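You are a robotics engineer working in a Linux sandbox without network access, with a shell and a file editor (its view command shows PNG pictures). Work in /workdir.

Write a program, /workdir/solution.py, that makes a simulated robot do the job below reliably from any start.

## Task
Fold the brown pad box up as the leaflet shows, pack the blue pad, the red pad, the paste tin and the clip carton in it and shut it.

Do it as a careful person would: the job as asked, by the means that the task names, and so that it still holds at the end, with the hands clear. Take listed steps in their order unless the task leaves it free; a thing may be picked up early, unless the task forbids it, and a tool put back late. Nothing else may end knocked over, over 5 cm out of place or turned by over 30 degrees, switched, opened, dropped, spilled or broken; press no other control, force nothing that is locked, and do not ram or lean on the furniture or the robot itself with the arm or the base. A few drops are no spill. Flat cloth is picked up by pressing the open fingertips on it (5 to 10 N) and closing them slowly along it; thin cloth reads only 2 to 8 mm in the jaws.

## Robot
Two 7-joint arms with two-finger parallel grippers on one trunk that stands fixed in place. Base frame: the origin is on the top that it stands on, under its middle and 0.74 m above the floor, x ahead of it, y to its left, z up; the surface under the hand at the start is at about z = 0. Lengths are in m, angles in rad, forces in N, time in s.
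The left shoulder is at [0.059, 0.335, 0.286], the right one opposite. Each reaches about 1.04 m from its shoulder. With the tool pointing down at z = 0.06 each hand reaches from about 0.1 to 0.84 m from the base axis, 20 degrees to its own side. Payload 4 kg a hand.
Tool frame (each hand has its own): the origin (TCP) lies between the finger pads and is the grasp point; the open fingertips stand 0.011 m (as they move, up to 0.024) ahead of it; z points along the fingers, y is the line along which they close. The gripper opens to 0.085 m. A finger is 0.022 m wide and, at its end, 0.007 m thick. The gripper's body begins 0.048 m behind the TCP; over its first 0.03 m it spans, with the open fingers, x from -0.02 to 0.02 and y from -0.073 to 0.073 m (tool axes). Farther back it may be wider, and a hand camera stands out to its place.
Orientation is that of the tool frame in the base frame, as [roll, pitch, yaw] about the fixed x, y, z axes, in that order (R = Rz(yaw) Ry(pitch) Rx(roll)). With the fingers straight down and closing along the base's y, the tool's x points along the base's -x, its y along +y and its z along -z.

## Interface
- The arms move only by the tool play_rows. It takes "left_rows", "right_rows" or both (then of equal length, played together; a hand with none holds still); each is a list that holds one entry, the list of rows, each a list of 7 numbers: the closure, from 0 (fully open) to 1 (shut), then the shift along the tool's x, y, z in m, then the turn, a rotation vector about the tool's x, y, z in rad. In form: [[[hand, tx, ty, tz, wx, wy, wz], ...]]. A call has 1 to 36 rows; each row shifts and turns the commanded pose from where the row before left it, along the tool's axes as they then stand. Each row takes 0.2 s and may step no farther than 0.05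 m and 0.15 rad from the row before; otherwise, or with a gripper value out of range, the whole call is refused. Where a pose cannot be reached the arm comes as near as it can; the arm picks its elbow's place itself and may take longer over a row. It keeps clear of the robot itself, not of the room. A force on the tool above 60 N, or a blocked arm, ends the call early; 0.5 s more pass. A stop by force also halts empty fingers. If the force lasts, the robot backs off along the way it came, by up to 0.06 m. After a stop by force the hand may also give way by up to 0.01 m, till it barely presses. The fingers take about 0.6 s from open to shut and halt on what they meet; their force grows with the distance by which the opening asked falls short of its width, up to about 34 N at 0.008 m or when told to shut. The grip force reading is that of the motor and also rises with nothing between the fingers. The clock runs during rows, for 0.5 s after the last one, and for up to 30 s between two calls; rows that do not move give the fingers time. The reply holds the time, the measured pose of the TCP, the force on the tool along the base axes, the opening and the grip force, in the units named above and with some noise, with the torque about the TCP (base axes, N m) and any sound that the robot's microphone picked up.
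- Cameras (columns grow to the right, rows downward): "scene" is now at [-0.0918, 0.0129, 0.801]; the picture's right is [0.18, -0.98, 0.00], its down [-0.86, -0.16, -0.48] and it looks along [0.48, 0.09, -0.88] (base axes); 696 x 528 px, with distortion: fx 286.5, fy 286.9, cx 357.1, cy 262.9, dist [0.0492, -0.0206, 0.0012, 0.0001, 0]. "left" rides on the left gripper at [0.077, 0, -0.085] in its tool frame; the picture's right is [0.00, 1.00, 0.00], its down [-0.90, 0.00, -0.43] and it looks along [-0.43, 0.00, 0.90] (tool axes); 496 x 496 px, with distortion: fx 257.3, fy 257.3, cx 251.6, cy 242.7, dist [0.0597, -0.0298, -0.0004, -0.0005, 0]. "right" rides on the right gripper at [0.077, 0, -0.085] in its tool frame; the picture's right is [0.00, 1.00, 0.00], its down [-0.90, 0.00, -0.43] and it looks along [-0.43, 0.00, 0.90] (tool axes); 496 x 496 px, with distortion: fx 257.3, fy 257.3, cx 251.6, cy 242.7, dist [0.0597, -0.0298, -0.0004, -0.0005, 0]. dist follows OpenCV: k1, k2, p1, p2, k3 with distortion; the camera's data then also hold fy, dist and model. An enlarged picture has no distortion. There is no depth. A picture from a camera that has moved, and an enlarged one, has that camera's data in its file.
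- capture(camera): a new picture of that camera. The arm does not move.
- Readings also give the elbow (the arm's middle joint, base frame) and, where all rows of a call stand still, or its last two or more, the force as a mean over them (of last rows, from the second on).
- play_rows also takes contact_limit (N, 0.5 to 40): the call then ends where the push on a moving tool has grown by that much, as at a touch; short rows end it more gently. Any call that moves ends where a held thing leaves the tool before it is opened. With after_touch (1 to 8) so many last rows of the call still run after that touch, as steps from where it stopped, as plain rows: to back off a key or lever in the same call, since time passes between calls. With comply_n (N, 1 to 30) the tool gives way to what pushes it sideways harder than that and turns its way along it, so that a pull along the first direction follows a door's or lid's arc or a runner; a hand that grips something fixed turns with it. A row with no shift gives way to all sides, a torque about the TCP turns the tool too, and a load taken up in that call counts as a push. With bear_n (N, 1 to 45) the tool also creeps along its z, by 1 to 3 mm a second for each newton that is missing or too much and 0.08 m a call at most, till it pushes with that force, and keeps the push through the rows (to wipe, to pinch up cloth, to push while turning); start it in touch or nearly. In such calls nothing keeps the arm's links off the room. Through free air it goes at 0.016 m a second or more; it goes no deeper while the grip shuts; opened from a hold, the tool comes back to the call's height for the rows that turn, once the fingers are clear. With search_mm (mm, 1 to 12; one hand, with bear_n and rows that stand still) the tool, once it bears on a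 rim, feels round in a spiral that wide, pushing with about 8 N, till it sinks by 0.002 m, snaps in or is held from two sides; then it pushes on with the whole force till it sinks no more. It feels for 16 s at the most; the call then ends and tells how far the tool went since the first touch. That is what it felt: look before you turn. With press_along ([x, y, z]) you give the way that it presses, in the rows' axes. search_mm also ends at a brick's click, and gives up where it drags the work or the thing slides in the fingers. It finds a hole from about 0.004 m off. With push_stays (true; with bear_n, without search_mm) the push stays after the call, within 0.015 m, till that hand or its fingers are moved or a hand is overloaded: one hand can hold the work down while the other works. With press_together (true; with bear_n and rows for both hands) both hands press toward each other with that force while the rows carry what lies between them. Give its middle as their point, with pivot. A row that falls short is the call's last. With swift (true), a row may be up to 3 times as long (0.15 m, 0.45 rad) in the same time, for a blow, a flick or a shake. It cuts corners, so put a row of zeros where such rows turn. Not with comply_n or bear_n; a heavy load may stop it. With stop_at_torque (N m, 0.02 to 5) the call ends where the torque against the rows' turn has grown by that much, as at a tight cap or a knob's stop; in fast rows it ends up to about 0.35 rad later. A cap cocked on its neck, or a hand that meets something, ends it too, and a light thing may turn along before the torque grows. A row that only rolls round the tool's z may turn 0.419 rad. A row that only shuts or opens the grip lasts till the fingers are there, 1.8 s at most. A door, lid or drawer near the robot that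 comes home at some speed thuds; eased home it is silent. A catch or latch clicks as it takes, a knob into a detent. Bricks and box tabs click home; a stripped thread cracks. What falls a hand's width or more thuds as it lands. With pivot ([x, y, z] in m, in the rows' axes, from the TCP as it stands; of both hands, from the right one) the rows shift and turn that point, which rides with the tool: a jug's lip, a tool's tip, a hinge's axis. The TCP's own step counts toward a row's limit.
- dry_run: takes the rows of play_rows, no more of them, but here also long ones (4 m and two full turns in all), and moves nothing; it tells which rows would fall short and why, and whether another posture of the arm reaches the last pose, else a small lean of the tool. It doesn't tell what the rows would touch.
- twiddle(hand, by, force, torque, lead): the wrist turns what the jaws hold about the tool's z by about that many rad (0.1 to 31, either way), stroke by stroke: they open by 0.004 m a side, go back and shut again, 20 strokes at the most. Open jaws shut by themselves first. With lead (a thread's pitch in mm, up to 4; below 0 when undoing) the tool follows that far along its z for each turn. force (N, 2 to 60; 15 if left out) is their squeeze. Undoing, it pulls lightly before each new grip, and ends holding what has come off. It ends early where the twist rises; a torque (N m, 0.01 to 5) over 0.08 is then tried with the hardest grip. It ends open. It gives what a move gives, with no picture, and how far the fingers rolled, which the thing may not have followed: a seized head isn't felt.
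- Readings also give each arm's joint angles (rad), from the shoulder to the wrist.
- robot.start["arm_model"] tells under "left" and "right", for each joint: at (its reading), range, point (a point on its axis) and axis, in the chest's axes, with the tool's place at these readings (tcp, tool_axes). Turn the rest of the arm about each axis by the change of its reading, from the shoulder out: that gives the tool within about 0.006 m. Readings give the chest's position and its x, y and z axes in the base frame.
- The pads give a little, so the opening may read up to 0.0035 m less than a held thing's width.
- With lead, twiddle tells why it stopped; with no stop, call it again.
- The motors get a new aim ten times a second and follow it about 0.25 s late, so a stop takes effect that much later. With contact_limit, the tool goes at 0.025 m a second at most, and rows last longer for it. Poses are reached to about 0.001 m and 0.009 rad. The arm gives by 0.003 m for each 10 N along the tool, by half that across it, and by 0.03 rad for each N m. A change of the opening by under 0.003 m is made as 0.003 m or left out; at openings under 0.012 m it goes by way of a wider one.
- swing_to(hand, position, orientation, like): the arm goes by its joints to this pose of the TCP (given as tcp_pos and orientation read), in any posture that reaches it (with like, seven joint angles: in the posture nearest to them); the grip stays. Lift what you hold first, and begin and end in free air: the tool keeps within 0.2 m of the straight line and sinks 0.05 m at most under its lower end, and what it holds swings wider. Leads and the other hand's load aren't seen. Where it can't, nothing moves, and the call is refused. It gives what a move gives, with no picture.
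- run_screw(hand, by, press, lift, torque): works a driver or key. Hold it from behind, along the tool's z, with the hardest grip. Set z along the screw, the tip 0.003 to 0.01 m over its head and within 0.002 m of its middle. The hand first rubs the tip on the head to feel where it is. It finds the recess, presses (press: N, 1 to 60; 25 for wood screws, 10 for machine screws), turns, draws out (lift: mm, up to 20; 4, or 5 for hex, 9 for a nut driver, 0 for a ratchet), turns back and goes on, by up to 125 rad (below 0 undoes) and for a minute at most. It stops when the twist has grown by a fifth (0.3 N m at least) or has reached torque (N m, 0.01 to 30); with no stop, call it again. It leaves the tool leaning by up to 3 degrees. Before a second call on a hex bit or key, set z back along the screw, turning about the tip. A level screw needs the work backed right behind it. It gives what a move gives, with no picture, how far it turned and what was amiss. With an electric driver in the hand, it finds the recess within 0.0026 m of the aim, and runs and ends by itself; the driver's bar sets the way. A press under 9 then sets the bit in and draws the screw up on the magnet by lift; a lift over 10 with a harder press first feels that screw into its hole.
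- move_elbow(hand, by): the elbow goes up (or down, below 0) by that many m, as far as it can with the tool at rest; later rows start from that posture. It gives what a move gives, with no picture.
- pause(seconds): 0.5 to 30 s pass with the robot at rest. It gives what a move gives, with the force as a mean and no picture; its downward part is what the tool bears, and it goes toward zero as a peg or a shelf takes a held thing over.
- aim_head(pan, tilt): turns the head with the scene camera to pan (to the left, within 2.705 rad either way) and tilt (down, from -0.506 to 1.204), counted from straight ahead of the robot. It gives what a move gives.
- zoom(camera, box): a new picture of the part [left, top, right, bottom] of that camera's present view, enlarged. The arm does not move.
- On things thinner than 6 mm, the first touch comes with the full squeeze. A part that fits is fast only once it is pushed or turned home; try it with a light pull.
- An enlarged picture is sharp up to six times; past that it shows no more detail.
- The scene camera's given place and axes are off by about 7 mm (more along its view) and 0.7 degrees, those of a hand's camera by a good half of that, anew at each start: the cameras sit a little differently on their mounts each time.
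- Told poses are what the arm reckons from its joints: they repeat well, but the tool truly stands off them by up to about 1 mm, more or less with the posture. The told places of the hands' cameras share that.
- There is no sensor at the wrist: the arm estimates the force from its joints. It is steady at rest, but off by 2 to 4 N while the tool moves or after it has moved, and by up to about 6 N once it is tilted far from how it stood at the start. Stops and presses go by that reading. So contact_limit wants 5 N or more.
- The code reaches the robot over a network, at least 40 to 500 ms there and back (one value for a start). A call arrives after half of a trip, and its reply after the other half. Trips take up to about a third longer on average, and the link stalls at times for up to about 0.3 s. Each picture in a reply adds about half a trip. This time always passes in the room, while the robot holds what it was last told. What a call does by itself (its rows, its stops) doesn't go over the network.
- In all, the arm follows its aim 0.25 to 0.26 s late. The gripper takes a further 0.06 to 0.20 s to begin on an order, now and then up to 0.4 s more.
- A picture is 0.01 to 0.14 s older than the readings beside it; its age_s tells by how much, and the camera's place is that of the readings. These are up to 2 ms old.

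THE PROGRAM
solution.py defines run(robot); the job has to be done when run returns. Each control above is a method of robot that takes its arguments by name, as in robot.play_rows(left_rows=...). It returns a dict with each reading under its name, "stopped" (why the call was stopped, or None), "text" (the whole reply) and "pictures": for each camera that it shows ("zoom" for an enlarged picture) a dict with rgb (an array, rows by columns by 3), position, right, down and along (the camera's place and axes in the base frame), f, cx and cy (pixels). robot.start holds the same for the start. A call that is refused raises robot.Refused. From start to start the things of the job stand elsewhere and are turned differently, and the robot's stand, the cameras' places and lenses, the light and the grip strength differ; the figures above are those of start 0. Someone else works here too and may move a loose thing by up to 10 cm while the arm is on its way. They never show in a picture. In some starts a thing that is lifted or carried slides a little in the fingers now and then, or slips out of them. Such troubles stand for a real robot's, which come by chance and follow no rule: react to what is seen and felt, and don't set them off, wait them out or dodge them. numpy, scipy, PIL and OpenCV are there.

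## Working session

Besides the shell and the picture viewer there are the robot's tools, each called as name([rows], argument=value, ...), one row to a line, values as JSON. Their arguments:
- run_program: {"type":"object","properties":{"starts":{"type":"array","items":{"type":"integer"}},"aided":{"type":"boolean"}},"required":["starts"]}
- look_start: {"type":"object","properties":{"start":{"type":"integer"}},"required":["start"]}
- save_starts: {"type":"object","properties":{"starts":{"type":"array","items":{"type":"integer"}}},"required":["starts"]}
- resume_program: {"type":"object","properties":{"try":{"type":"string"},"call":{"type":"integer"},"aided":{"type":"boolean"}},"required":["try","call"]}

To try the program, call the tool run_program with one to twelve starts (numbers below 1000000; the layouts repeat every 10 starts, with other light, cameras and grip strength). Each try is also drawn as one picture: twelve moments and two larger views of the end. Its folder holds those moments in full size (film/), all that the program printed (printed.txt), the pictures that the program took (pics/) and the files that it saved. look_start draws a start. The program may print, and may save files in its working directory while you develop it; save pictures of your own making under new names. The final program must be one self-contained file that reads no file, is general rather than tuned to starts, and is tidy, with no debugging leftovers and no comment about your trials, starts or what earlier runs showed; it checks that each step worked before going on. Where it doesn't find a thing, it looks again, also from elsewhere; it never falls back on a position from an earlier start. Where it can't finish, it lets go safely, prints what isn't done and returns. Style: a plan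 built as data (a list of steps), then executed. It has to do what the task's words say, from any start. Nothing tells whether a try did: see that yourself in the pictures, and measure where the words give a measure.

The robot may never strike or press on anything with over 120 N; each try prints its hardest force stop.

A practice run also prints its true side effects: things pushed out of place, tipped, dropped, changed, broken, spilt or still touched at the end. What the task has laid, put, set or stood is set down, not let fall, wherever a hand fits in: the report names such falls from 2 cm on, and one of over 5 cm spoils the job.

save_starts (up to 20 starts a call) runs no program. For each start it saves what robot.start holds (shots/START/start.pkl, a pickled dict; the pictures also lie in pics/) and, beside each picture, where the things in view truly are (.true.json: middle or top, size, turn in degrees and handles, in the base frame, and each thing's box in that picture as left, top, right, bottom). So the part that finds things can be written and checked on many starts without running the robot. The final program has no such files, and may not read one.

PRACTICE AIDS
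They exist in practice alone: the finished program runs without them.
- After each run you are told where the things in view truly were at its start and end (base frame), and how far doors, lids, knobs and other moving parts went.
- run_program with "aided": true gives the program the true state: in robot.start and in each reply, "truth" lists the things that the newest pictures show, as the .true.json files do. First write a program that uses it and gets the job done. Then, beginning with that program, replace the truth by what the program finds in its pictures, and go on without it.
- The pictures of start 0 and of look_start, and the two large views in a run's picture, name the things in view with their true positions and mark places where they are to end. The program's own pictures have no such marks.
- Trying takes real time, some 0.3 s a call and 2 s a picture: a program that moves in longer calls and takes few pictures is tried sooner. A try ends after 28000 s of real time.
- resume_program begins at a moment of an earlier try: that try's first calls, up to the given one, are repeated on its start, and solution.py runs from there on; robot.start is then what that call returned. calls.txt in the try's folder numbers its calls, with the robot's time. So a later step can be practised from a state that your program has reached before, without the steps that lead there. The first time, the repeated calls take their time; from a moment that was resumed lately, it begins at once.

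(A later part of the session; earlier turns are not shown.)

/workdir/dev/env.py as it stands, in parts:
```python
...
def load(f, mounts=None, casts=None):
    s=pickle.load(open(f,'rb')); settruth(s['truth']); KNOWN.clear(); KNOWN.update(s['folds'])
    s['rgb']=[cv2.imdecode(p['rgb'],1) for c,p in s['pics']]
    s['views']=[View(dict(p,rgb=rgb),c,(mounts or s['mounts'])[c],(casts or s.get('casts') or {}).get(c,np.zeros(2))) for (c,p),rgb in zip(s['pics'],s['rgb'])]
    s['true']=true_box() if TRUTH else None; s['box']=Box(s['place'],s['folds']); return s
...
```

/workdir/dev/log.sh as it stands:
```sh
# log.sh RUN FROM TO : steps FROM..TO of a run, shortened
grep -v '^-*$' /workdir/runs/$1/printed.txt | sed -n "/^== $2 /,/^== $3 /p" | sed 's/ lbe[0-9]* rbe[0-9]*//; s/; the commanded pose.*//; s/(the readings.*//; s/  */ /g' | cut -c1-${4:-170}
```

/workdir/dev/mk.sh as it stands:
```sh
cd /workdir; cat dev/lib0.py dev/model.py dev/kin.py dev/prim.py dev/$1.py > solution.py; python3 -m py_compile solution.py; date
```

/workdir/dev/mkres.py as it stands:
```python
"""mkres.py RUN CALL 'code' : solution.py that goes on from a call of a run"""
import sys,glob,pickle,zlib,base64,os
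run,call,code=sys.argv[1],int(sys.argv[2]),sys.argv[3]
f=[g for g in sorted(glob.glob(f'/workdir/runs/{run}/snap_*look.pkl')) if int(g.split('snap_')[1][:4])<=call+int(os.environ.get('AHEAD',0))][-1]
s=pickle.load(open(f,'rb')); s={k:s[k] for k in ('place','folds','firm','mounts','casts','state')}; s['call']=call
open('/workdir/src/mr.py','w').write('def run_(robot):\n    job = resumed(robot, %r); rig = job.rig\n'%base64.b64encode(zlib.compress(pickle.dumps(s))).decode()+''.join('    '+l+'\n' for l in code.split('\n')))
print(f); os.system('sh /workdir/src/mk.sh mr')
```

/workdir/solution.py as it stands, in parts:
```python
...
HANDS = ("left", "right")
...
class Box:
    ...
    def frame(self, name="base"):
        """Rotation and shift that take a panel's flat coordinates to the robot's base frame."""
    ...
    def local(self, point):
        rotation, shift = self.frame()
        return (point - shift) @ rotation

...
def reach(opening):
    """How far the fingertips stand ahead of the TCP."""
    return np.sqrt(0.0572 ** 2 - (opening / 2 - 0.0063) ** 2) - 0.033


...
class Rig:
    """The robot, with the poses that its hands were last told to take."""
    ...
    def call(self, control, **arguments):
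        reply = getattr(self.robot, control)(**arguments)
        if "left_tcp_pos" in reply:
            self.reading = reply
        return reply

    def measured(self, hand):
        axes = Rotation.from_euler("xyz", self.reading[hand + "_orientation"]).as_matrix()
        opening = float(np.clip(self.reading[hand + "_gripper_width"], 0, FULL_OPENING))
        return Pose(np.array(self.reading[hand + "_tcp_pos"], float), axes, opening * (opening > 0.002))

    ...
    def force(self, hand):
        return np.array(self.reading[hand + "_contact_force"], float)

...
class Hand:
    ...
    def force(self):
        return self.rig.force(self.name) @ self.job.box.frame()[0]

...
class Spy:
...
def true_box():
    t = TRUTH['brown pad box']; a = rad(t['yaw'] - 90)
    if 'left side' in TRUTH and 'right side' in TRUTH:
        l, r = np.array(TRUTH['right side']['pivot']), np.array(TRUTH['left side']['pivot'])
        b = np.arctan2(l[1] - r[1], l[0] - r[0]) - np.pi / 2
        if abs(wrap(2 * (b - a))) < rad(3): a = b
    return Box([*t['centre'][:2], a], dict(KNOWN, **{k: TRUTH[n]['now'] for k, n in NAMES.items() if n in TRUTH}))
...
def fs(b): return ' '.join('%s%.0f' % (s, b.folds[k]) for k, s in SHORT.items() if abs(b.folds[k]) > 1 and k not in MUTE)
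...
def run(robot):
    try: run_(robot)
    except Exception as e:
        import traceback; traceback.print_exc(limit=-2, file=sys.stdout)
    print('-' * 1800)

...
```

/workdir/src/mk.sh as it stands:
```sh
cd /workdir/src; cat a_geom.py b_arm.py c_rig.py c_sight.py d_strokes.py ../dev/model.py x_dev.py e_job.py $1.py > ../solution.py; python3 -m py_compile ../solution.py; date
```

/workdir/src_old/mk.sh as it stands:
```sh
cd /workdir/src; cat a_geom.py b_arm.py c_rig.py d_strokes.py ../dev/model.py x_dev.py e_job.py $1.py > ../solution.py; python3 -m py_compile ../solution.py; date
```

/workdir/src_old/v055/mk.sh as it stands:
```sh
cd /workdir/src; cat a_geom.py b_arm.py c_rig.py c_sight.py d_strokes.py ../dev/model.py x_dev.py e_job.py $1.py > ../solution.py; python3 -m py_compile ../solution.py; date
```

run_program(starts=[200,203], aided=true)

```text
start 200: the program ran to its end; ended at 955 s after 636 calls; force stops 0; side effects: none; picture: runs/070_start200/film.png
truly, at the start (base frame, m): brown pad box middle [0.308, -0.007, 0.002], turned 77.0 degrees; blue pad middle [0.428, 0.268, 0.021], turned 95.0 degrees; brown pad box inside top [0.307, -0.006, 0.003], turned 77.0 degrees; red pad middle [0.351, 0.264, 0.021], turned 90.0 degrees; paste tin middle [0.272, 0.261, 0.023], turned 101.0 degrees; clip carton middle [0.197, 0.257, 0.023], turned 97.0 degrees; brown pad box front wall middle [0.392, -0.026, 0.002], turned to -0.0 degrees (shut 90.0, open 0.0); brown pad box wall top middle [0.416, -0.032, 0.002], turned to -0.0 degrees (shut 90.0, open 0.0); brown pad box inner wall middle [0.44, -0.038, 0.002], turned to -0.0 degrees (shut 90.0, open 0.0); brown pad box right front ear middle [0.426, 0.11, 0.002],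 turned to -0.0 degrees (shut 90.0, open 0.0); brown pad box right side middle [0.341, 0.13, 0.002], turned to 0.0 degrees (shut 90.0, open 0.0); brown pad box back wall middle [0.225, 0.013, 0.002], turned to -0.0 degrees (shut 90.0, open 0.0); brown pad box left front ear middle [0.362, -0.164, 0.002], turned to -0.0 degrees (shut 90.0, open 0.0); brown pad box left side middle [0.276, -0.143, 0.002], turned to 0.0 degrees (shut 90.0, open 0.0); brown pad box right back ear middle [0.258, 0.15, 0.002], turned to 0.0 degrees (shut 90.0, open 0.0); brown pad box left back ear middle [0.193, -0.124, 0.002], turned to 0.0 degrees (shut 90.0, open 0.0)
truly, at the end (base frame, m): brown pad box middle [0.392, -0.156, 0.002], turned 46.0 degrees; brown pad box wall top middle [0.436, -0.198, 0.045], turned to 81.0 degrees (shut 90.0, open 0.0); brown pad box left front ear middle [0.372, -0.264, 0.023], turned to 89.5 degrees (shut 90.0, open 0.0); brown pad box lid flap middle [0.43, -0.192, 0.032], turned to 88.1 degrees (shut 90.0, open 0.0); brown pad box front wall middle [0.439, -0.2, 0.023], turned to 89.4 degrees (shut 90.0, open 0.0); brown pad box inner wall middle [0.433, -0.195, 0.025], turned to 98.0 degrees (shut 90.0, open 0.0); brown pad box left lid wing middle [0.311, -0.235, 0.031], turned to 94.5 degrees (shut 90.0, open 0.0); brown pad box lid middle [0.387, -0.15, 0.047], turned to 90.8 degrees (shut 90.0, open 0.0); brown pad box left side middle [0.31, -0.242, 0.023], turned to 89.0 degrees (shut 90.0, open 0.0); brown pad box back wall middle [0.345, -0.11, 0.023], turned to 86.8 degrees (shut 90.0, open 0.0); brown pad box right lid wing middle [0.468, -0.071, 0.031], turned to 94.8 degrees (shut 90.0, open 0.0); brown pad box left back ear middle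 [0.282, -0.182, 0.023], turned to 89.3 degrees (shut 90.0, open 0.0); brown pad box right side middle [0.475, -0.069, 0.023], turned to 89.0 degrees (shut 90.0, open 0.0); pad kit board middle [0.312, 0.262, 0.006], turned 93.0 degrees
truly, parts that move: brown pad box front wall turns from 90 (shut) to 0 (open) degrees: -0 at the start, -0.1 to 92.2 on the way, 89.4 at the end; brown pad box wall top turns from 90 (shut) to 0 (open) degrees: -0 at the start, -0.1 to 121.8 on the way, 81 at the end; brown pad box inner wall turns from 90 (shut) to 0 (open) degrees: -0 at the start, -5.8 to 108.7 on the way, 98 at the end; brown pad box right front ear turns from 90 (shut) to 0 (open) degrees: -0 at the start, -38.6 to 153.1 on the way, 89.5 at the end; brown pad box right side turns from 90 (shut) to 0 (open) degrees: 0 at the start, 0 to 149.8 on the way, 89 at the end; brown pad box back wall turns from 90 (shut) to 0 (open) degrees: -0 at the start, -0.2 to 90.6 on the way, 86.8 at the end; brown pad box left front ear turns from 90 (shut) to 0 (open) degrees: -0 at the start, -45.9 to 145 on the way, 89.5 at the end; brown pad box left side turns from 90 (shut) to 0 (open) degrees: 0 at the start, 0 to 152.7 on the way, 89 at the end
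T95 | lag [5 0 3] F [ 9 -2  7] w0 | 0.394 -0.158 -43 #621 929s
  work1753 B86 L81 T91 | lag [0 0 2] F [-2  2  5] w0 | 0.392 -0.156 -44 #623 932s
  work1756 B87 L91 T88 | lag [3 0 4] F [2 2 5] w0 | 0.392 -0.156 -44 #625 934s
  work1757 B87 L91 T88 | lag [0 0 0] F [-1  2  1] w0 | 0.392 -0.156 -44 #626 936s
   SEE 0.74 err [1.1 3.1 0.3] moved 0.005 | [87, 92, 87, 101, 97] 337 | [87, 91, -49, 100, 85] 307 | [87, 96, 61, 97, 94] 328 #631
  REST    B87 L91 T88 | lag [0 0 0] F [0 0 1] w0 | 0.392 -0.156 -44 #631 938s
   SEE 0.76 err [-0.2  3.5 -0.1] moved 0.003 #636
  END     F89 R81 I98 B87 L91 T88 lS89 rS89 lfe90 rfe90 lbe82 rbe89 lW95 rW94 | lag [0 0 0] F [1 1 0] w0 | 0.392 -0.156 -44 #636 954s
---------------------------------------------------------------------------------------------------------------------------------------------------------------------------------------------------------------------------------------------------------------------------------------------------------------------------------------------------------------------------------------------------------------------------------------------------------------------------------------------------------------------------------------------------------------------------------------------------------------------------------------------------------------------------------------------------------------------------------------------------------------------------------------------------------------------------------------------------------------------------------------------------------------------------------------------------------------------------------------------------------------------------------------------------------------------------------------------------------------------------------------------------------------------------------------------------------------------------------------------------------------------------------------------------------------------------------------------------------------------------------------------------------------------------------------------------------------------------------------------------------------------------------------------------------------------------------------------------------------------------------------------------------------------------------------------------------------------------------------------------------------------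---------------------------------------------------------------------------------------------------

start 203: the program ran to its end; ended at 1173 s after 736 calls; force stops 0; side effects: none; picture: runs/070_start203/film.png
truly, at the start (base frame, m): brown pad box middle [0.077, -0.127, 0.002], turned 51.0 degrees; blue pad middle [0.344, -0.049, 0.021], turned 51.0 degrees; brown pad box inside top [0.075, -0.126, 0.003], turned 51.0 degrees; red pad middle [0.286, 0.001, 0.021], turned 46.0 degrees; paste tin middle [0.226, 0.053, 0.023], turned 57.0 degrees; clip carton middle [0.169, 0.102, 0.023], turned 53.0 degrees; pad kit board middle [0.256, 0.027, 0.006], turned 49.0 degrees; brown pad box right front ear middle [0.233, -0.073, 0.002], turned to -0.0 degrees (shut 90.0, open 0.0)
truly, at the end (base frame, m): brown pad box middle [-0.179, -0.224, 0.002], turned 90.0 degrees; brown pad box inside top [-0.181, -0.224, 0.003], turned 90.0 degrees; beige shorts middle [-0.429, -0.531, 0.036], its own corners (two of the hem, then the upper outer ends) [[-0.403, -0.575, 0.001], [-0.323, -0.488, 0.001], [-0.392, -0.401, 0.004], [-0.513, -0.491, 0.002]], the middle of its top edge [-0.39, -0.464, 0.001], 17% lying open; brown pad box left lid wing middle [-0.183, -0.339, 0.028], turned to 90.9 degrees (shut 90.0, open 0.0); brown pad box left side middle [-0.178, -0.344, 0.023], turned to 89.2 degrees (shut 90.0, open 0.0); pad kit board middle [0.256, 0.027, 0.006], turned 49.0 degrees; brown pad box right front ear middle [-0.119, -0.132, 0.023], turned to 89.5 degrees (shut 90.0, open 0.0); brown pad box wall top middle [-0.118, -0.224, 0.045], turned to 81.8 degrees (shut 90.0, open 0.0); brown pad box lid middle [-0.186, -0.224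, 0.044], turned to 93.7 degrees (shut 90.0, open 0.0); brown pad box front wall middle [-0.115, -0.224, 0.023], turned to 89.4 degrees (shut 90.0, open 0.0); brown pad box right side middle [-0.18, -0.105, 0.023], turned to 89.2 degrees (shut 90.0, open 0.0); brown pad box inner wall middle [-0.122, -0.224, 0.024], turned to 97.1 degrees (shut 90.0, open 0.0); brown pad box right lid wing middle [-0.184, -0.111, 0.028], turned to 94.8 degrees (shut 90.0, open 0.0); brown pad box back wall middle [-0.244, -0.225, 0.023], turned to 87.1 degrees (shut 90.0, open 0.0); brown pad box lid flap middle [-0.126, -0.224, 0.025], turned to 85.7 degrees (shut 90.0, open 0.0)
truly, parts that move: brown pad box right front ear turns from 90 (shut) to 0 (open) degrees: -0 at the start, -43.5 to 145.1 on the way, 89.5 at the end; brown pad box inner wall turns from 90 (shut) to 0 (open) degrees: -0 at the start, -4.4 to 108.8 on the way, 97.1 at the end; brown pad box wall top turns from 90 (shut) to 0 (open) degrees: -0 at the start, -0 to 121.6 on the way, 81.8 at the end; brown pad box front wall turns from 90 (shut) to 0 (open) degrees: -0 at the start, -0 to 92.9 on the way, 89.4 at the end; brown pad box left front ear turns from 90 (shut) to 0 (open) degrees: -0 at the start, -65.4 to 143.5 on the way, 89.5 at the end; brown pad box left side turns from 90 (shut) to 0 (open) degrees: 0 at the start, -0.1 to 157.6 on the way, 89.2 at the end; brown pad box right side turns from 90 (shut) to 0 (open) degrees: 0 at the start, 0 to 151.1 on the way, 89.2 at the end; brown pad box back wall turns from 90 (shut) to 0 (open) degrees: -0 at the start, -0.2 to 90.6 on the way, 87.1 at the end
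-0.224 1 #720 1148s
  work1751 B88 L78 T100 | lag [6 0 3] F [10  0  7] w0 | -0.176 -0.224 1 #721 1149s
  work1753 B86 L85 T91 | lag [0 0 1] F [-1 -1  4] w0 | -0.179 -0.224 1 #723 1152s
  work1756 B87 L94 T86 | lag [0 1 2] F [ 0 -3  7] w0 | -0.179 -0.224 1 #725 1155s
  work1757 B87 L94 T86 | lag [0 0 0] F [-2 -1 -2] w0 | -0.179 -0.224 1 #726 1156s
   SEE 0.80 err [-0.6 -1.  -0.7] moved 0.005 | [89, 93, 87, 103, 91] 429 | [89, 93, 66, 82, 47] 452 | [89, 92, 66, 83, 55] 452 #731
  REST    B87 L94 T86 | lag [0 0 0] F [ 0 -1  0] w0 | -0.179 -0.224 1 #731 1158s
  END     F89 R82 I97 B87 L94 T86 lS89 rS89 lfe90 rfe90 lbe89 rbe90 lW95 rW91 | lag [0 0 0] F [ 0 -3 -1] w0 | -0.179 -0.224 0 #736 1172s
---------------------------------------------------------------------------------------------------------------------------------------------------------------------------------------------------------------------------------------------------------------------------------------------------------------------------------------------------------------------------------------------------------------------------------------------------------------------------------------------------------------------------------------------------------------------------------------------------------------------------------------------------------------------------------------------------------------------------------------------------------------------------------------------------------------------------------------------------------------------------------------------------------------------------------------------------------------------------------------------------------------------------------------------------------------------------------------------------------------------------------------------------------------------------------------------------------------------------------------------------------------------------------------------------------------------------------------------------------------------------------------------------------------------------------------------------------------------------------------------------------------------------------------------------------------------------------------------------------------------------------------------------------------------------------------------------------------------------------------------------------------------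---------------------------------------------------------------------------------------------------
```

```bash
cd /workdir; cat > src/m7.py <<'E'
def run_(robot):
    robot = Spy(robot); rig = Rig(robot)
    for c in ('scene', 'left', 'right'): rig.call('capture', camera=c)
    rig.call('zoom', camera='scene', box=[300, 130, 500, 330])
    b = true_box(); print(fs(b), b.place * [1, 1, 57.3])
    for h in HANDS:
        p = rig.measured(h); R = b.frame()[0]
        print(h, 'tip', b.local(p.at + p.axes[:, 2] * reach(p.opening)) * 1e3, 'z', p.axes[:, 2] @ R, 'x', p.axes[:, 0] @ R, 'F', rig.force(h) @ R)
E
sh src/mk.sh m7; sed -i "s/^    print('-' \* 1800)/    pass/" solution.py; sh dev/log.sh 070_start200 17 18 | tail -26
```

```text
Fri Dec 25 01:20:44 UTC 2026
 THING clip r0.03 ['0.91', '0.91', '0.85'] [ 1. 1. -1.] 1 #594
 packed [ 0.022 -0.036 0.002] -269
 costs ['1.4', '1.4', '1.5']
 left z[ 0.17 0.25 -0.95] x[-1. 0. -0.2] -0.025 c0.6 right z[-0.5 0.22 -0.84] x[-0. -1. -0.3] -0.025 c0.8
 sett1728 B23 T38 | lag [1 0 0] F [2 1 0] w0 | 0.393 -0.157 -43 #603 900s
 work1734 B23 T38 | lag [0 0 0] F [-1 2 2] w0 | 0.392 -0.157 -43 #606 903s
 work1735 B91 L27 T38 | lag [0 0 1] F [-1 1 4] w0 | 0.392 -0.157 -43 #607 907s
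 work1738 B91 L27 T38 | lag [ 0 -1 0] F [ 0 0 -1] w0 | 0.392 -0.157 -43 #608 908s
 work1739 B91 L58 T38 | lag [ 1 -1 1] F [1 1 4] w0 | 0.392 -0.157 -43 #609 911s
 SEE 0.68 err [2.2 2. 0.4] moved 0.003 | [36] 205 | [32] 208 #612
 work1745 B91 L61 T47 | lag [0 0 1] F [1 1 1] w0 | 0.392 -0.157 -43 #613 918s
 work1747 B90 L61 T47 | lag [ 0 -1 0] F [1 2 1] w0 | 0.392 -0.157 -43 #614 920s
 work1749 B91 L61 T48 | lag [-2 -1 0] F [-4 1 1] w0 | 0.394 -0.158 -43 #615 922s
 work1751 B90 L65 T64 | lag [3 0 2] F [5 0 2] w0 | 0.394 -0.158 -43 #616 923s
 work1751 B87 L68 T76 | lag [3 0 1] F [7 1 3] w0 | 0.394 -0.158 -43 #617 925s
 work1751 B86 L69 T91 | lag [4 0 2] F [7 2 3] w0 | 0.394 -0.158 -43 #618 926s
 work1751 B85 L75 T93 | lag [5 0 2] F [9 0 3] w0 | 0.394 -0.158 -43 #619 927s
 work1751 B85 L78 T94 | lag [5 0 2] F [ 9 -1 3] w0 | 0.394 -0.158 -43 #620 928s
 work1751 B86 L81 T95 | lag [5 0 3] F [ 9 -2 7] w0 | 0.394 -0.158 -43 #621 929s
 work1753 B86 L81 T91 | lag [0 0 2] F [-2 2 5] w0 | 0.392 -0.156 -44 #623 932s
 work1756 B87 L91 T88 | lag [3 0 4] F [2 2 5] w0 | 0.392 -0.156 -44 #625 934s
 work1757 B87 L91 T88 | lag [0 0 0] F [-1 2 1] w0 | 0.392 -0.156 -44 #626 936s
 SEE 0.74 err [1.1 3.1 0.3] moved 0.005 | [87, 92, 87, 101, 97] 337 | [87, 91, -49, 100, 85] 307 | [87, 96, 61, 97, 94] 328 #631
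 REST B87 L91 T88 | lag [0 0 0] F [0 0 1] w0 | 0.392 -0.156 -44 #631 938s
 SEE 0.76 err [-0.2 3.5 -0.1] moved 0.003 #636
 END F89 R81 I98 B87 L91 T88 lS89 rS89 lfe90 rfe90 lW95 rW94 | lag [0 0 0] F [1 1 0] w0 | 0.392 -0.156 -44 #636 954s
```

resume_program(try="069_start200", call=647, aided=true)

```text
start 200: the program ran to its end; ended at 1003 s after 4 calls; force stops 0; side effects: pad box lid is still touched; picture: runs/071_start200/film.png
truly, at the start (base frame, m): brown pad box middle [0.308, -0.007, 0.002], turned 77.0 degrees; blue pad middle [0.428, 0.268, 0.021], turned 95.0 degrees; brown pad box inside top [0.307, -0.006, 0.003], turned 77.0 degrees; red pad middle [0.351, 0.264, 0.021], turned 90.0 degrees; paste tin middle [0.272, 0.261, 0.023], turned 101.0 degrees; clip carton middle [0.197, 0.257, 0.023], turned 97.0 degrees; brown pad box front wall middle [0.392, -0.026, 0.002], turned to -0.0 degrees (shut 90.0, open 0.0); brown pad box wall top middle [0.416, -0.032, 0.002], turned to -0.0 degrees (shut 90.0, open 0.0); brown pad box inner wall middle [0.44, -0.038, 0.002], turned to -0.0 degrees (shut 90.0, open 0.0); brown pad box right front ear middle [0.426, 0.11, 0.002], turned to -0.0 degrees (shut 90.0, open 0.0); brown pad box right side middle [0.341, 0.13, 0.002], turned to 0.0 degrees (shut 90.0, open 0.0); brown pad box back wall middle [0.225, 0.013, 0.002], turned to -0.0 degrees (shut 90.0, open 0.0); brown pad box left front ear middle [0.362, -0.164, 0.002], turned to -0.0 degrees (shut 90.0, open 0.0); brown pad box left side middle [0.276, -0.143, 0.002], turned to 0.0 degrees (shut 90.0, open 0.0); brown pad box right back ear middle [0.258, 0.15, 0.002], turned to 0.0 degrees (shut 90.0, open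 0.0); brown pad box left back ear middle [0.193, -0.124, 0.002], turned to 0.0 degrees (shut 90.0, open 0.0)
truly, at the end (base frame, m): brown pad box middle [0.374, -0.15, 0.002], turned 45.0 degrees; blue pad middle [0.317, -0.166, 0.012], turned 45.0 degrees; red pad middle [0.386, -0.091, 0.012], turned 45.0 degrees; paste tin middle [0.43, -0.13, 0.014], turned 101.0 degrees; clip carton middle [0.368, -0.189, 0.014], turned 45.0 degrees; brown pad box lid middle [0.365, -0.141, 0.074], turned to 59.2 degrees (shut 90.0, open 0.0); brown pad box front wall middle [0.419, -0.195, 0.023], turned to 89.4 degrees (shut 90.0, open 0.0); brown pad box lid flap middle [0.413, -0.189, 0.104], turned to 31.4 degrees (shut 90.0, open 0.0); brown pad box wall top middle [0.417, -0.193, 0.045], turned to 80.8 degrees (shut 90.0, open 0.0); brown pad box back wall middle [0.329, -0.104, 0.023], turned to 90.6 degrees (shut 90.0, open 0.0); brown pad box inner wall middle [0.414, -0.19, 0.025], turned to 98.1 degrees (shut 90.0, open 0.0); brown pad box left lid wing middle [0.292, -0.228, 0.062], turned to 96.2 degrees (shut 90.0, open 0.0); brown pad box left back ear middle [0.264, -0.174, 0.024], turned to 90.0 degrees (shut 90.0, open 0.0); brown pad box right lid wing middle [0.452, -0.068, 0.062], turned to 96.7 degrees (shut 90.0, open 0.0); brown pad box left front ear middle [0.351, -0.258, 0.024], turned to 89.6 degrees (shut 90.0, open 0.0); brown pad box right back ear middle [0.398, -0.04, 0.023], turned to 90.0 degrees (shut 90.0, open 0.0)
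truly, parts that move: brown pad box front wall turns from 90 (shut) to 0 (open) degrees: -0 at the start, -0.1 to 92.3 on the way, 89.4 at the end; brown pad box wall top turns from 90 (shut) to 0 (open) degrees: -0 at the start, -0.2 to 120.7 on the way, 80.8 at the end; brown pad box inner wall turns from 90 (shut) to 0 (open) degrees: -0 at the start, -6.9 to 108.7 on the way, 98.1 at the end; brown pad box right front ear turns from 90 (shut) to 0 (open) degrees: -0 at the start, -34 to 145.5 on the way, 89.5 at the end; brown pad box right side turns from 90 (shut) to 0 (open) degrees: 0 at the start, 0 to 148.6 on the way, 89.2 at the end; brown pad box back wall turns from 90 (shut) to 0 (open) degrees: -0 at the start, -0.2 to 90.6 on the way, 90.6 at the end; brown pad box left front ear turns from 90 (shut) to 0 (open) degrees: -0 at the start, -30.6 to 145.3 on the way, 89.6 at the end; brown pad box left side turns from 90 (shut) to 0 (open) degrees: 0 at the start, 0 to 147.7 on the way, 88.6 at the end
F89 R81 I98 B91 L59 T31 lfe90 rfe90 lbe90 rbe90 lW97 rW96 [  0.374  -0.15  -45.003]
left tip [-25.075   1.831  75.772] z [ 0.004  0.261 -0.965] x [-1.    -0.003 -0.005] F [-0.212  2.333  4.9  ]
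right tip [130.303   2.218  21.767] z [-0.502 -0.002 -0.865] x [ 0.007 -1.    -0.002] F [-0.849  0.283  0.2  ]
```

resume_program(try="069_start200", call=656, aided=true)

```text
start 200: the program ran to its end; ended at 1020 s after 4 calls; force stops 0; side effects: pad box back is still touched; pad box lid is still touched; pad box flap is still touched; picture: runs/072_start200/film.png
truly, at the start (base frame, m): brown pad box middle [0.308, -0.007, 0.002], turned 77.0 degrees; blue pad middle [0.428, 0.268, 0.021], turned 95.0 degrees; brown pad box inside top [0.307, -0.006, 0.003], turned 77.0 degrees; red pad middle [0.351, 0.264, 0.021], turned 90.0 degrees; paste tin middle [0.272, 0.261, 0.023], turned 101.0 degrees; clip carton middle [0.197, 0.257, 0.023], turned 97.0 degrees; brown pad box front wall middle [0.392, -0.026, 0.002], turned to -0.0 degrees (shut 90.0, open 0.0); brown pad box wall top middle [0.416, -0.032, 0.002], turned to -0.0 degrees (shut 90.0, open 0.0); brown pad box inner wall middle [0.44, -0.038, 0.002], turned to -0.0 degrees (shut 90.0, open 0.0); brown pad box right front ear middle [0.426, 0.11, 0.002], turned to -0.0 degrees (shut 90.0, open 0.0); brown pad box right side middle [0.341, 0.13, 0.002], turned to 0.0 degrees (shut 90.0, open 0.0); brown pad box back wall middle [0.225, 0.013, 0.002], turned to -0.0 degrees (shut 90.0, open 0.0); brown pad box left front ear middle [0.362, -0.164, 0.002], turned to -0.0 degrees (shut 90.0, open 0.0); brown pad box left side middle [0.276, -0.143, 0.002], turned to 0.0 degrees (shut 90.0, open 0.0); brown pad box right back ear middle [0.258, 0.15, 0.002], turned to 0.0 degrees (shut 90.0, open 0.0); brown pad box left back ear middle [0.193, -0.124, 0.002],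 turned to 0.0 degrees (shut 90.0, open 0.0)
truly, at the end (base frame, m): brown pad box middle [0.375, -0.151, 0.002], turned 45.0 degrees; brown pad box wall top middle [0.418, -0.194, 0.045], turned to 80.8 degrees (shut 90.0, open 0.0); brown pad box lid flap middle [0.425, -0.201, 0.046], turned to 14.1 degrees (shut 90.0, open 0.0); brown pad box back wall middle [0.33, -0.105, 0.023], turned to 90.6 degrees (shut 90.0, open 0.0); brown pad box inner wall middle [0.415, -0.191, 0.025], turned to 98.1 degrees (shut 90.0, open 0.0); brown pad box front wall middle [0.42, -0.196, 0.023], turned to 89.4 degrees (shut 90.0, open 0.0); brown pad box lid middle [0.372, -0.148, 0.047], turned to 86.9 degrees (shut 90.0, open 0.0); brown pad box left back ear middle [0.265, -0.175, 0.023], turned to 90.0 degrees (shut 90.0, open 0.0); brown pad box left front ear middle [0.352, -0.259, 0.024], turned to 89.5 degrees (shut 90.0, open 0.0); brown pad box left lid wing middle [0.294, -0.229, 0.031], turned to 96.2 degrees (shut 90.0, open 0.0); brown pad box right lid wing middle [0.454, -0.071, 0.031], turned to 96.7 degrees (shut 90.0, open 0.0); brown pad box left side middle [0.29, -0.235, 0.023], turned to 88.8 degrees (shut 90.0, open 0.0); brown pad box right side middle [0.46, -0.067, 0.023], turned to 89.1 degrees (shut 90.0, open 0.0); pad kit board middle [0.312, 0.262, 0.006], turned 93.0 degrees
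truly, parts that move: brown pad box front wall turns from 90 (shut) to 0 (open) degrees: -0 at the start, -0 to 89.4 on the way, 89.4 at the end; brown pad box wall top turns from 90 (shut) to 0 (open) degrees: -0 at the start, -0 to 80.8 on the way, 80.8 at the end; brown pad box inner wall turns from 90 (shut) to 0 (open) degrees: -0 at the start, -0 to 98.1 on the way, 98.1 at the end; brown pad box right front ear turns from 90 (shut) to 0 (open) degrees: -0 at the start, -0 to -0 on the way, -0 at the end; brown pad box right side turns from 90 (shut) to 0 (open) degrees: 0 at the start, 0 to 89.1 on the way, 89.1 at the end; brown pad box back wall turns from 90 (shut) to 0 (open) degrees: -0 at the start, -0 to 90.6 on the way, 90.6 at the end; brown pad box left front ear turns from 90 (shut) to 0 (open) degrees: -0 at the start, -0 to 89.5 on the way, 89.5 at the end; brown pad box left side turns from 90 (shut) to 0 (open) degrees: 0 at the start, 0 to 88.8 on the way, 88.8 at the end
F89 R81 I98 B91 L87 T14 lS89 rS89 rfe90 lbe90 rbe90 lW97 rW96 [  0.375  -0.151 -45.173]
left tip [-75.912   0.049  29.472] z [-0.005  0.261 -0.965] x [-1.    -0.006  0.004] F [-2.829  0.133  1.2  ]
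right tip [50.603  1.889 52.652] z [-0.508 -0.003 -0.861] x [ 0.012 -1.    -0.004] F [-1.697  0.136 10.4  ]
```

resume_program(try="069_start200", call=706, aided=true)

```text
start 200: the program ran to its end; ended at 1106 s after 4 calls; force stops 1, the hardest at 63 N; side effects: pad box lid is still touched; picture: runs/073_start200/film.png
truly, at the start (base frame, m): brown pad box middle [0.308, -0.007, 0.002], turned 77.0 degrees; blue pad middle [0.428, 0.268, 0.021], turned 95.0 degrees; brown pad box inside top [0.307, -0.006, 0.003], turned 77.0 degrees; red pad middle [0.351, 0.264, 0.021], turned 90.0 degrees; paste tin middle [0.272, 0.261, 0.023], turned 101.0 degrees; clip carton middle [0.197, 0.257, 0.023], turned 97.0 degrees; brown pad box front wall middle [0.392, -0.026, 0.002], turned to -0.0 degrees (shut 90.0, open 0.0); brown pad box wall top middle [0.416, -0.032, 0.002], turned to -0.0 degrees (shut 90.0, open 0.0); brown pad box inner wall middle [0.44, -0.038, 0.002], turned to -0.0 degrees (shut 90.0, open 0.0); brown pad box right front ear middle [0.426, 0.11, 0.002], turned to -0.0 degrees (shut 90.0, open 0.0); brown pad box right side middle [0.341, 0.13, 0.002], turned to 0.0 degrees (shut 90.0, open 0.0); brown pad box back wall middle [0.225, 0.013, 0.002], turned to -0.0 degrees (shut 90.0, open 0.0); brown pad box left front ear middle [0.362, -0.164, 0.002], turned to -0.0 degrees (shut 90.0, open 0.0); brown pad box left side middle [0.276, -0.143, 0.002], turned to 0.0 degrees (shut 90.0, open 0.0); brown pad box right back ear middle [0.258, 0.15, 0.002], turned to 0.0 degrees (shut 90.0, open 0.0); brown pad box left back ear middle [0.193, -0.124, 0.002], turned to 0.0 degrees (shut 90.0, open 0.0)
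truly, at the end (base frame, m): brown pad box middle [0.375, -0.151, 0.002], turned 45.0 degrees; blue pad middle [0.319, -0.168, 0.012], turned 46.0 degrees; red pad middle [0.389, -0.095, 0.012], turned 43.0 degrees; paste tin middle [0.431, -0.131, 0.014], turned 101.0 degrees; clip carton middle [0.369, -0.19, 0.014], turned 45.0 degrees; brown pad box lid flap middle [0.389, -0.165, 0.132], turned to 28.2 degrees (shut 90.0, open 0.0); brown pad box lid middle [0.348, -0.125, 0.084], turned to 64.3 degrees (shut 90.0, open 0.0); brown pad box front wall middle [0.421, -0.197, 0.023], turned to 89.4 degrees (shut 90.0, open 0.0); brown pad box wall top middle [0.418, -0.194, 0.045], turned to 81.1 degrees (shut 90.0, open 0.0); brown pad box inner wall middle [0.416, -0.192, 0.025], turned to 97.8 degrees (shut 90.0, open 0.0); brown pad box back wall middle [0.325, -0.101, 0.022], turned to 69.8 degrees (shut 90.0, open 0.0); brown pad box right lid wing middle [0.438, -0.054, 0.075], turned to 94.9 degrees (shut 90.0, open 0.0); brown pad box left lid wing middle [0.278, -0.214, 0.075], turned to 94.2 degrees (shut 90.0, open 0.0); brown pad box right back ear middle [0.399, -0.041, 0.023], turned to 89.3 degrees (shut 90.0, open 0.0); brown pad box left back ear middle [0.265, -0.175, 0.023], turned to 88.4 degrees (shut 90.0, open 0.0); brown pad box right side middle [0.459, -0.067, 0.023], turned to 90.2 degrees (shut 90.0, open 0.0)
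truly, parts that move: brown pad box front wall turns from 90 (shut) to 0 (open) degrees: -0 at the start, -0 to 89.4 on the way, 89.4 at the end; brown pad box wall top turns from 90 (shut) to 0 (open) degrees: -0 at the start, -0 to 81.1 on the way, 81.1 at the end; brown pad box inner wall turns from 90 (shut) to 0 (open) degrees: -0 at the start, -0 to 98.1 on the way, 97.8 at the end; brown pad box right front ear turns from 90 (shut) to 0 (open) degrees: -0 at the start, -0 to -0 on the way, -0 at the end; brown pad box right side turns from 90 (shut) to 0 (open) degrees: 0 at the start, 0 to 90.2 on the way, 90.2 at the end; brown pad box back wall turns from 90 (shut) to 0 (open) degrees: -0 at the start, -0 to 90.6 on the way, 69.8 at the end; brown pad box left front ear turns from 90 (shut) to 0 (open) degrees: -0 at the start, -0 to 89.6 on the way, 89.6 at the end; brown pad box left side turns from 90 (shut) to 0 (open) degrees: 0 at the start, 0 to 90.1 on the way, 90.1 at the end
   STOP stopped in row 10 (left hand): the force on the tool passed its limit at 63 N (the readings are from after the stop); the commanded pose is now the measured one
F89 R81 I98 B70 L64 T28 lS90 rS90 rfe90 lbe89 rbe88 lW95 rW94 [  0.375  -0.151 -45.003]
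left tip [-24.224   1.912 111.358] z [ 0.028 -0.009 -1.   ] x [-1.     0.007 -0.028] F [-2.051  2.475  2.3  ]
right tip [129.171   1.203  22.038] z [-0.499  0.225 -0.837] x [0.005 0.966 0.257] F [-0.212  0.071 -1.   ]
```

```bash
cd /workdir; for d in runs/06[258]_start* runs/070_start*; do echo -n "${d##*/}: "; sh dev/log.sh ${d##*/} 11 12 | grep "^ work\|REST" | tail -3 | sed 's/ work[0-9]*//; s/| lag//; s/w0.*//' | tr '\n' ' '; echo; done; sh dev/log.sh 070_start200 11 12 | grep -v "refused\|room"; grep -h "lid flap turns" -r runs/*/printed.txt | head -2
```

```text
062_start34:  REST T45  [-1 0 0] F [-2 -1 0]  
062_start44:  REST T46  [0 0 0] F [-1 0 -1]  
062_start46:  REST T46  [0 0 0] F [1 1 0]  
062_start48:  REST T48  [ 0 -1 0] F [1 1 1]  
062_start49: 
062_start52:  REST T44  [-1 0 0] F [ 0 1 -2]  
065_start100: 
065_start107:  REST T46  [0 0 0] F [0 1 0]  
065_start115:  REST T45  [0 0 0] F [-1 0 -1]  
065_start116:  REST T46  [0 0 0] F [1 0 0]  
065_start124:  REST T46  [0 0 0] F [ 0 0 -1]  
065_start49:  REST T46  [-1 0 0] F [ 2 -1 0]  
068_start103:  REST T46  [0 0 0] F [ 1 3 -1]  
068_start109:  REST T45  [-1 0 0] F [ 0 0 -1]  
068_start118:  REST T46  [0 0 0] F [1 0 0]  
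068_start122:  REST T46  [0 0 0] F [ 0 -2 1]  
068_start131:  REST T46  [-1 -1 0] F [ 0 0 -2]  
068_start139:  REST T46  [0 0 0] F [ 2 -2 -1]  
070_start200:  REST T38  [0 0 0] F [-1 0 -1]  
070_start203:  REST T46  [0 0 0] F [ 2 -3 1]  
== 11 fold the tuck of the lid up #400
 costs ['0.8', '0.9', '0.9']
 right z[ 0. 0.26 -0.97] x[-1. 0. 0.] -0.04 c0.3 left z[-0.26 0. -0.97] x[ 1. 0. -0.3] (-0.16, 0.04) c0.2
 sett1343 | lag [0 0 0] F [1 1 1] w0 | 0.387 -0.150 -42 #411 639s
 foll1452 | lag [-9 0 3] F [-12 -1 2] w0 | 0.390 -0.154 -44 #417 645s
 foll1452 T5 | lag [-10 0 0] F [-16 -2 -2] w0 | 0.392 -0.156 -44 #418 646s
 foll1452 T6 | lag [-12 1 0] F [-17 -2 -2] w0 | 0.393 -0.157 -43 #419 647s
 foll1452 T17 | lag [-12 1 0] F [-18 -1 -3] w0 | 0.394 -0.158 -43 #420 648s
 foll1452 T37 | lag [-13 1 3] F [-19 -3 4] w0 | 0.394 -0.159 -43 #421 650s
 foll1452 T62 | lag [-8 1 3] F [-10 -2 6] w0 | 0.394 -0.159 -43 #422 651s
 beyond -0.003
 foll1452 T28 | lag [ 0 -1 0] F [1 0 0] w0 | 0.394 -0.159 -43 #423 652s
 foll1452 T77 | lag [-4 1 2] F [-5 -1 4] w0 | 0.394 -0.159 -43 #424 656s
 foll1452 T38 | lag [0 1 0] F [ 0 -1 0] w0 | 0.394 -0.159 -43 #425 658s
 SEE 0.79 err [-1.8 1.2 1.7] moved 0.008 | [40] 312 | [40] 309 | [40] 311 #430
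 REST T38 | lag [0 0 0] F [-1 0 -1] w0 | 0.392 -0.156 -44 #430 660s
== 12 raise the back wall #430
```

```bash
cd /workdir; for d in runs/06[58]_start* runs/070_start*; do echo -n "${d##*/}: "; sh dev/log.sh ${d##*/} 11 12 | awk '/ sett/{n=split($0,a,"|"); p=a[n]} /beyond/{b=$2; getline; getline; l=$0} END{print b, l, "from", p}' | sed 's/foll1[0-9]*//; s/#[0-9]* [0-9]*s//g; s/w0//; s/  */ /g'; done; grep -h -o "lid flap turns[^;]*" /workdir/runs/*/*.txt | head -3; grep -n -i "flap" /workdir/shots/0/pics/*scene*.true.json | head -3; python3 - <<'E'
import json,glob
f=glob.glob('/workdir/shots/0/**/*scene*.true.json',recursive=True)
print(f)
d=json.load(open(f[0]))
for t in (d if isinstance(d,list) else d.get('things',[])):
    if 'flap' in t['name'] or t['name'].endswith('lid'): print(t)
E
```

```text
065_start100:  from 
065_start107: -0.003 T90 | lag [-4 -1 2] F [-7 0 1] | -0.145 -0.257 -30 from -0.148 -0.251 -30 
065_start115: -0.003 T89 | lag [-3 0 2] F [-5 0 1] | -0.147 -0.260 -31 from -0.150 -0.250 -30 
065_start116: -0.003 T90 | lag [-3 -1 1] F [-6 -1 3] | 0.391 -0.208 -46 from 0.389 -0.205 -44 
065_start124: -0.003 T91 | lag [-3 0 0] F [-7 0 3] | 0.394 -0.209 -45 from 0.391 -0.206 -44 
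065_start49: -0.003 T91 | lag [-3 0 0] F [-5 0 3] | 0.393 -0.212 -46 from 0.391 -0.209 -44 
068_start103: -0.003 T91 | lag [-3 0 2] F [-6 -1 2] | -0.148 -0.257 -30 from -0.150 -0.251 -30 
068_start109: -0.003 T90 | lag [-3 0 1] F [-6 0 4] | 0.399 -0.172 -40 from 0.392 -0.171 -41 
068_start118: -0.003 T91 | lag [-2 0 1] F [-5 1 -2] | -0.284 -0.202 -239 from -0.276 -0.200 -240 
068_start122: -0.003 T92 | lag [-3 0 1] F [-7 1 3] | 0.391 -0.210 -46 from 0.389 -0.207 -44 
068_start131: -0.003 T90 | lag [-3 -1 1] F [-5 -2 0] | 0.397 -0.208 -45 from 0.394 -0.205 -44 
068_start139: -0.003 T91 | lag [-3 0 1] F [-6 -2 3] | 0.392 -0.202 -43 from 0.388 -0.200 -43 
070_start200: -0.003 T77 | lag [-4 1 2] F [-5 -1 4] | 0.394 -0.159 -43 from 0.387 -0.150 -42 
070_start203: -0.003 T90 | lag [-3 0 2] F [-6 0 3] | -0.147 -0.257 -30 from -0.149 -0.251 -30 
['/workdir/shots/0/pics/000_scene.true.json']
```

```bash
cd /workdir/dev; python3 mkres.py 070_start200 594 "MUTE.update(PANELS); MUTE.difference_update(('back','lid','tuck')); job.look(loose=('tuck',)); job.place = job.box.place
s = PLAN[17][1]; job.attempt(s, *job.approach(s, [])); job.glance(); show(rig, 'left', 'END')"; sed -i "s/^    print('-' \* 1800)/    pass/" ../solution.py
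```

```text
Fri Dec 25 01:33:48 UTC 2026
/workdir/runs/070_start200/snap_0574_look.pkl
```

resume_program(try="069_start200", call=630, aided=true)

```text
start 200: the program ran to its end; ended at 1008 s after 26 calls; force stops 0; side effects: pad box lid is still touched; picture: runs/074_start200/film.png
truly, at the start (base frame, m): brown pad box middle [0.308, -0.007, 0.002], turned 77.0 degrees; blue pad middle [0.428, 0.268, 0.021], turned 95.0 degrees; brown pad box inside top [0.307, -0.006, 0.003], turned 77.0 degrees; red pad middle [0.351, 0.264, 0.021], turned 90.0 degrees; paste tin middle [0.272, 0.261, 0.023], turned 101.0 degrees; clip carton middle [0.197, 0.257, 0.023], turned 97.0 degrees; brown pad box front wall middle [0.392, -0.026, 0.002], turned to -0.0 degrees (shut 90.0, open 0.0); brown pad box wall top middle [0.416, -0.032, 0.002], turned to -0.0 degrees (shut 90.0, open 0.0); brown pad box inner wall middle [0.44, -0.038, 0.002], turned to -0.0 degrees (shut 90.0, open 0.0); brown pad box right front ear middle [0.426, 0.11, 0.002], turned to -0.0 degrees (shut 90.0, open 0.0); brown pad box right side middle [0.341, 0.13, 0.002], turned to 0.0 degrees (shut 90.0, open 0.0); brown pad box back wall middle [0.225, 0.013, 0.002], turned to -0.0 degrees (shut 90.0, open 0.0); brown pad box left front ear middle [0.362, -0.164, 0.002], turned to -0.0 degrees (shut 90.0, open 0.0); brown pad box left side middle [0.276, -0.143, 0.002], turned to 0.0 degrees (shut 90.0, open 0.0); brown pad box right back ear middle [0.258, 0.15, 0.002], turned to 0.0 degrees (shut 90.0, open 0.0); brown pad box left back ear middle [0.193, -0.124, 0.002], turned to 0.0 degrees (shut 90.0, open 0.0)
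truly, at the end (base frame, m): brown pad box middle [0.373, -0.149, 0.002], turned 45.0 degrees; blue pad middle [0.316, -0.165, 0.012], turned 45.0 degrees; brown pad box inside top [0.372, -0.148, 0.003], turned 45.0 degrees; red pad middle [0.385, -0.09, 0.012], turned 45.0 degrees; paste tin middle [0.429, -0.129, 0.014], turned 101.0 degrees; clip carton middle [0.367, -0.188, 0.014], turned 45.0 degrees; brown pad box lid middle [0.355, -0.131, 0.088], turned to 44.2 degrees (shut 90.0, open 0.0); brown pad box lid flap middle [0.395, -0.172, 0.136], turned to 31.4 degrees (shut 90.0, open 0.0); brown pad box back wall middle [0.327, -0.103, 0.023], turned to 88.7 degrees (shut 90.0, open 0.0); brown pad box wall top middle [0.416, -0.192, 0.045], turned to 80.8 degrees (shut 90.0, open 0.0); brown pad box left lid wing middle [0.285, -0.221, 0.079], turned to 96.2 degrees (shut 90.0, open 0.0); brown pad box front wall middle [0.418, -0.195, 0.023], turned to 89.4 degrees (shut 90.0, open 0.0); brown pad box right lid wing middle [0.445, -0.061, 0.079], turned to 96.7 degrees (shut 90.0, open 0.0); brown pad box inner wall middle [0.413, -0.19, 0.025], turned to 98.1 degrees (shut 90.0, open 0.0); brown pad box left back ear middle [0.262, -0.173, 0.024], turned to 89.4 degrees (shut 90.0, open 0.0); brown pad box right back ear middle [0.397, -0.039, 0.023], turned to 89.4 degrees (shut 90.0, open 0.0)
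truly, parts that move: brown pad box front wall turns from 90 (shut) to 0 (open) degrees: -0 at the start, -0.1 to 92.3 on the way, 89.4 at the end; brown pad box wall top turns from 90 (shut) to 0 (open) degrees: -0 at the start, -0.2 to 120.7 on the way, 80.8 at the end; brown pad box inner wall turns from 90 (shut) to 0 (open) degrees: -0 at the start, -6.9 to 108.7 on the way, 98.1 at the end; brown pad box right front ear turns from 90 (shut) to 0 (open) degrees: -0 at the start, -34 to 145.5 on the way, 89.5 at the end; brown pad box right side turns from 90 (shut) to 0 (open) degrees: 0 at the start, 0 to 148.6 on the way, 89.2 at the end; brown pad box back wall turns from 90 (shut) to 0 (open) degrees: -0 at the start, -0.2 to 90.6 on the way, 88.7 at the end; brown pad box left front ear turns from 90 (shut) to 0 (open) degrees: -0 at the start, -30.6 to 145.3 on the way, 89.6 at the end; brown pad box left side turns from 90 (shut) to 0 (open) degrees: 0 at the start, 0 to 147.7 on the way, 88.5 at the end
   SEE 0.75 err [0.7 1.8 0.1] moved 0.029 | [31] 383 | [31] 377 #598
  costs ['1.2', '1.2', '1.3']
   left z[ 0.    0.26 -0.97] x[-1.  0.  0.] 0 c0.3 right z[-0.5   0.   -0.87] x[-0. -1.  0.] 0 c0.7
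  sett1728 B23 T31 | lag [1 0 0] F [ 3  0 -1] w0 | 0.374 -0.150 -45 #606 990s
   SEE 0.72 err [-1.5  1.6  0.5] moved 0.005 #608
  work1734 B23 T31 | lag [0 0 0] F [1 2 1] w0 | 0.373 -0.149 -45 #609 994s
  work1735 B91 L28 T31 | lag [0 0 0] F [-1  1  3] w0 | 0.373 -0.149 -45 #610 998s
  work1738 B91 L27 T31 | lag [0 0 0] F [-1  0 -1] w0 | 0.373 -0.149 -45 #611 999s
  work1739 B91 L58 T31 | lag [1 0 2] F [1 2 4] w0 | 0.373 -0.149 -45 #612 1002s
   SEE 0.66 err [2.1 1.6 0.3] moved 0.004 | [37] 174 | [18] 187 #615
  the lid does not stand ready to be tucked in
  END     B89 L44 T31 | lag [0 0 0] F [0 1 1] w0 | 0.373 -0.149 -45 #620 1007s
```

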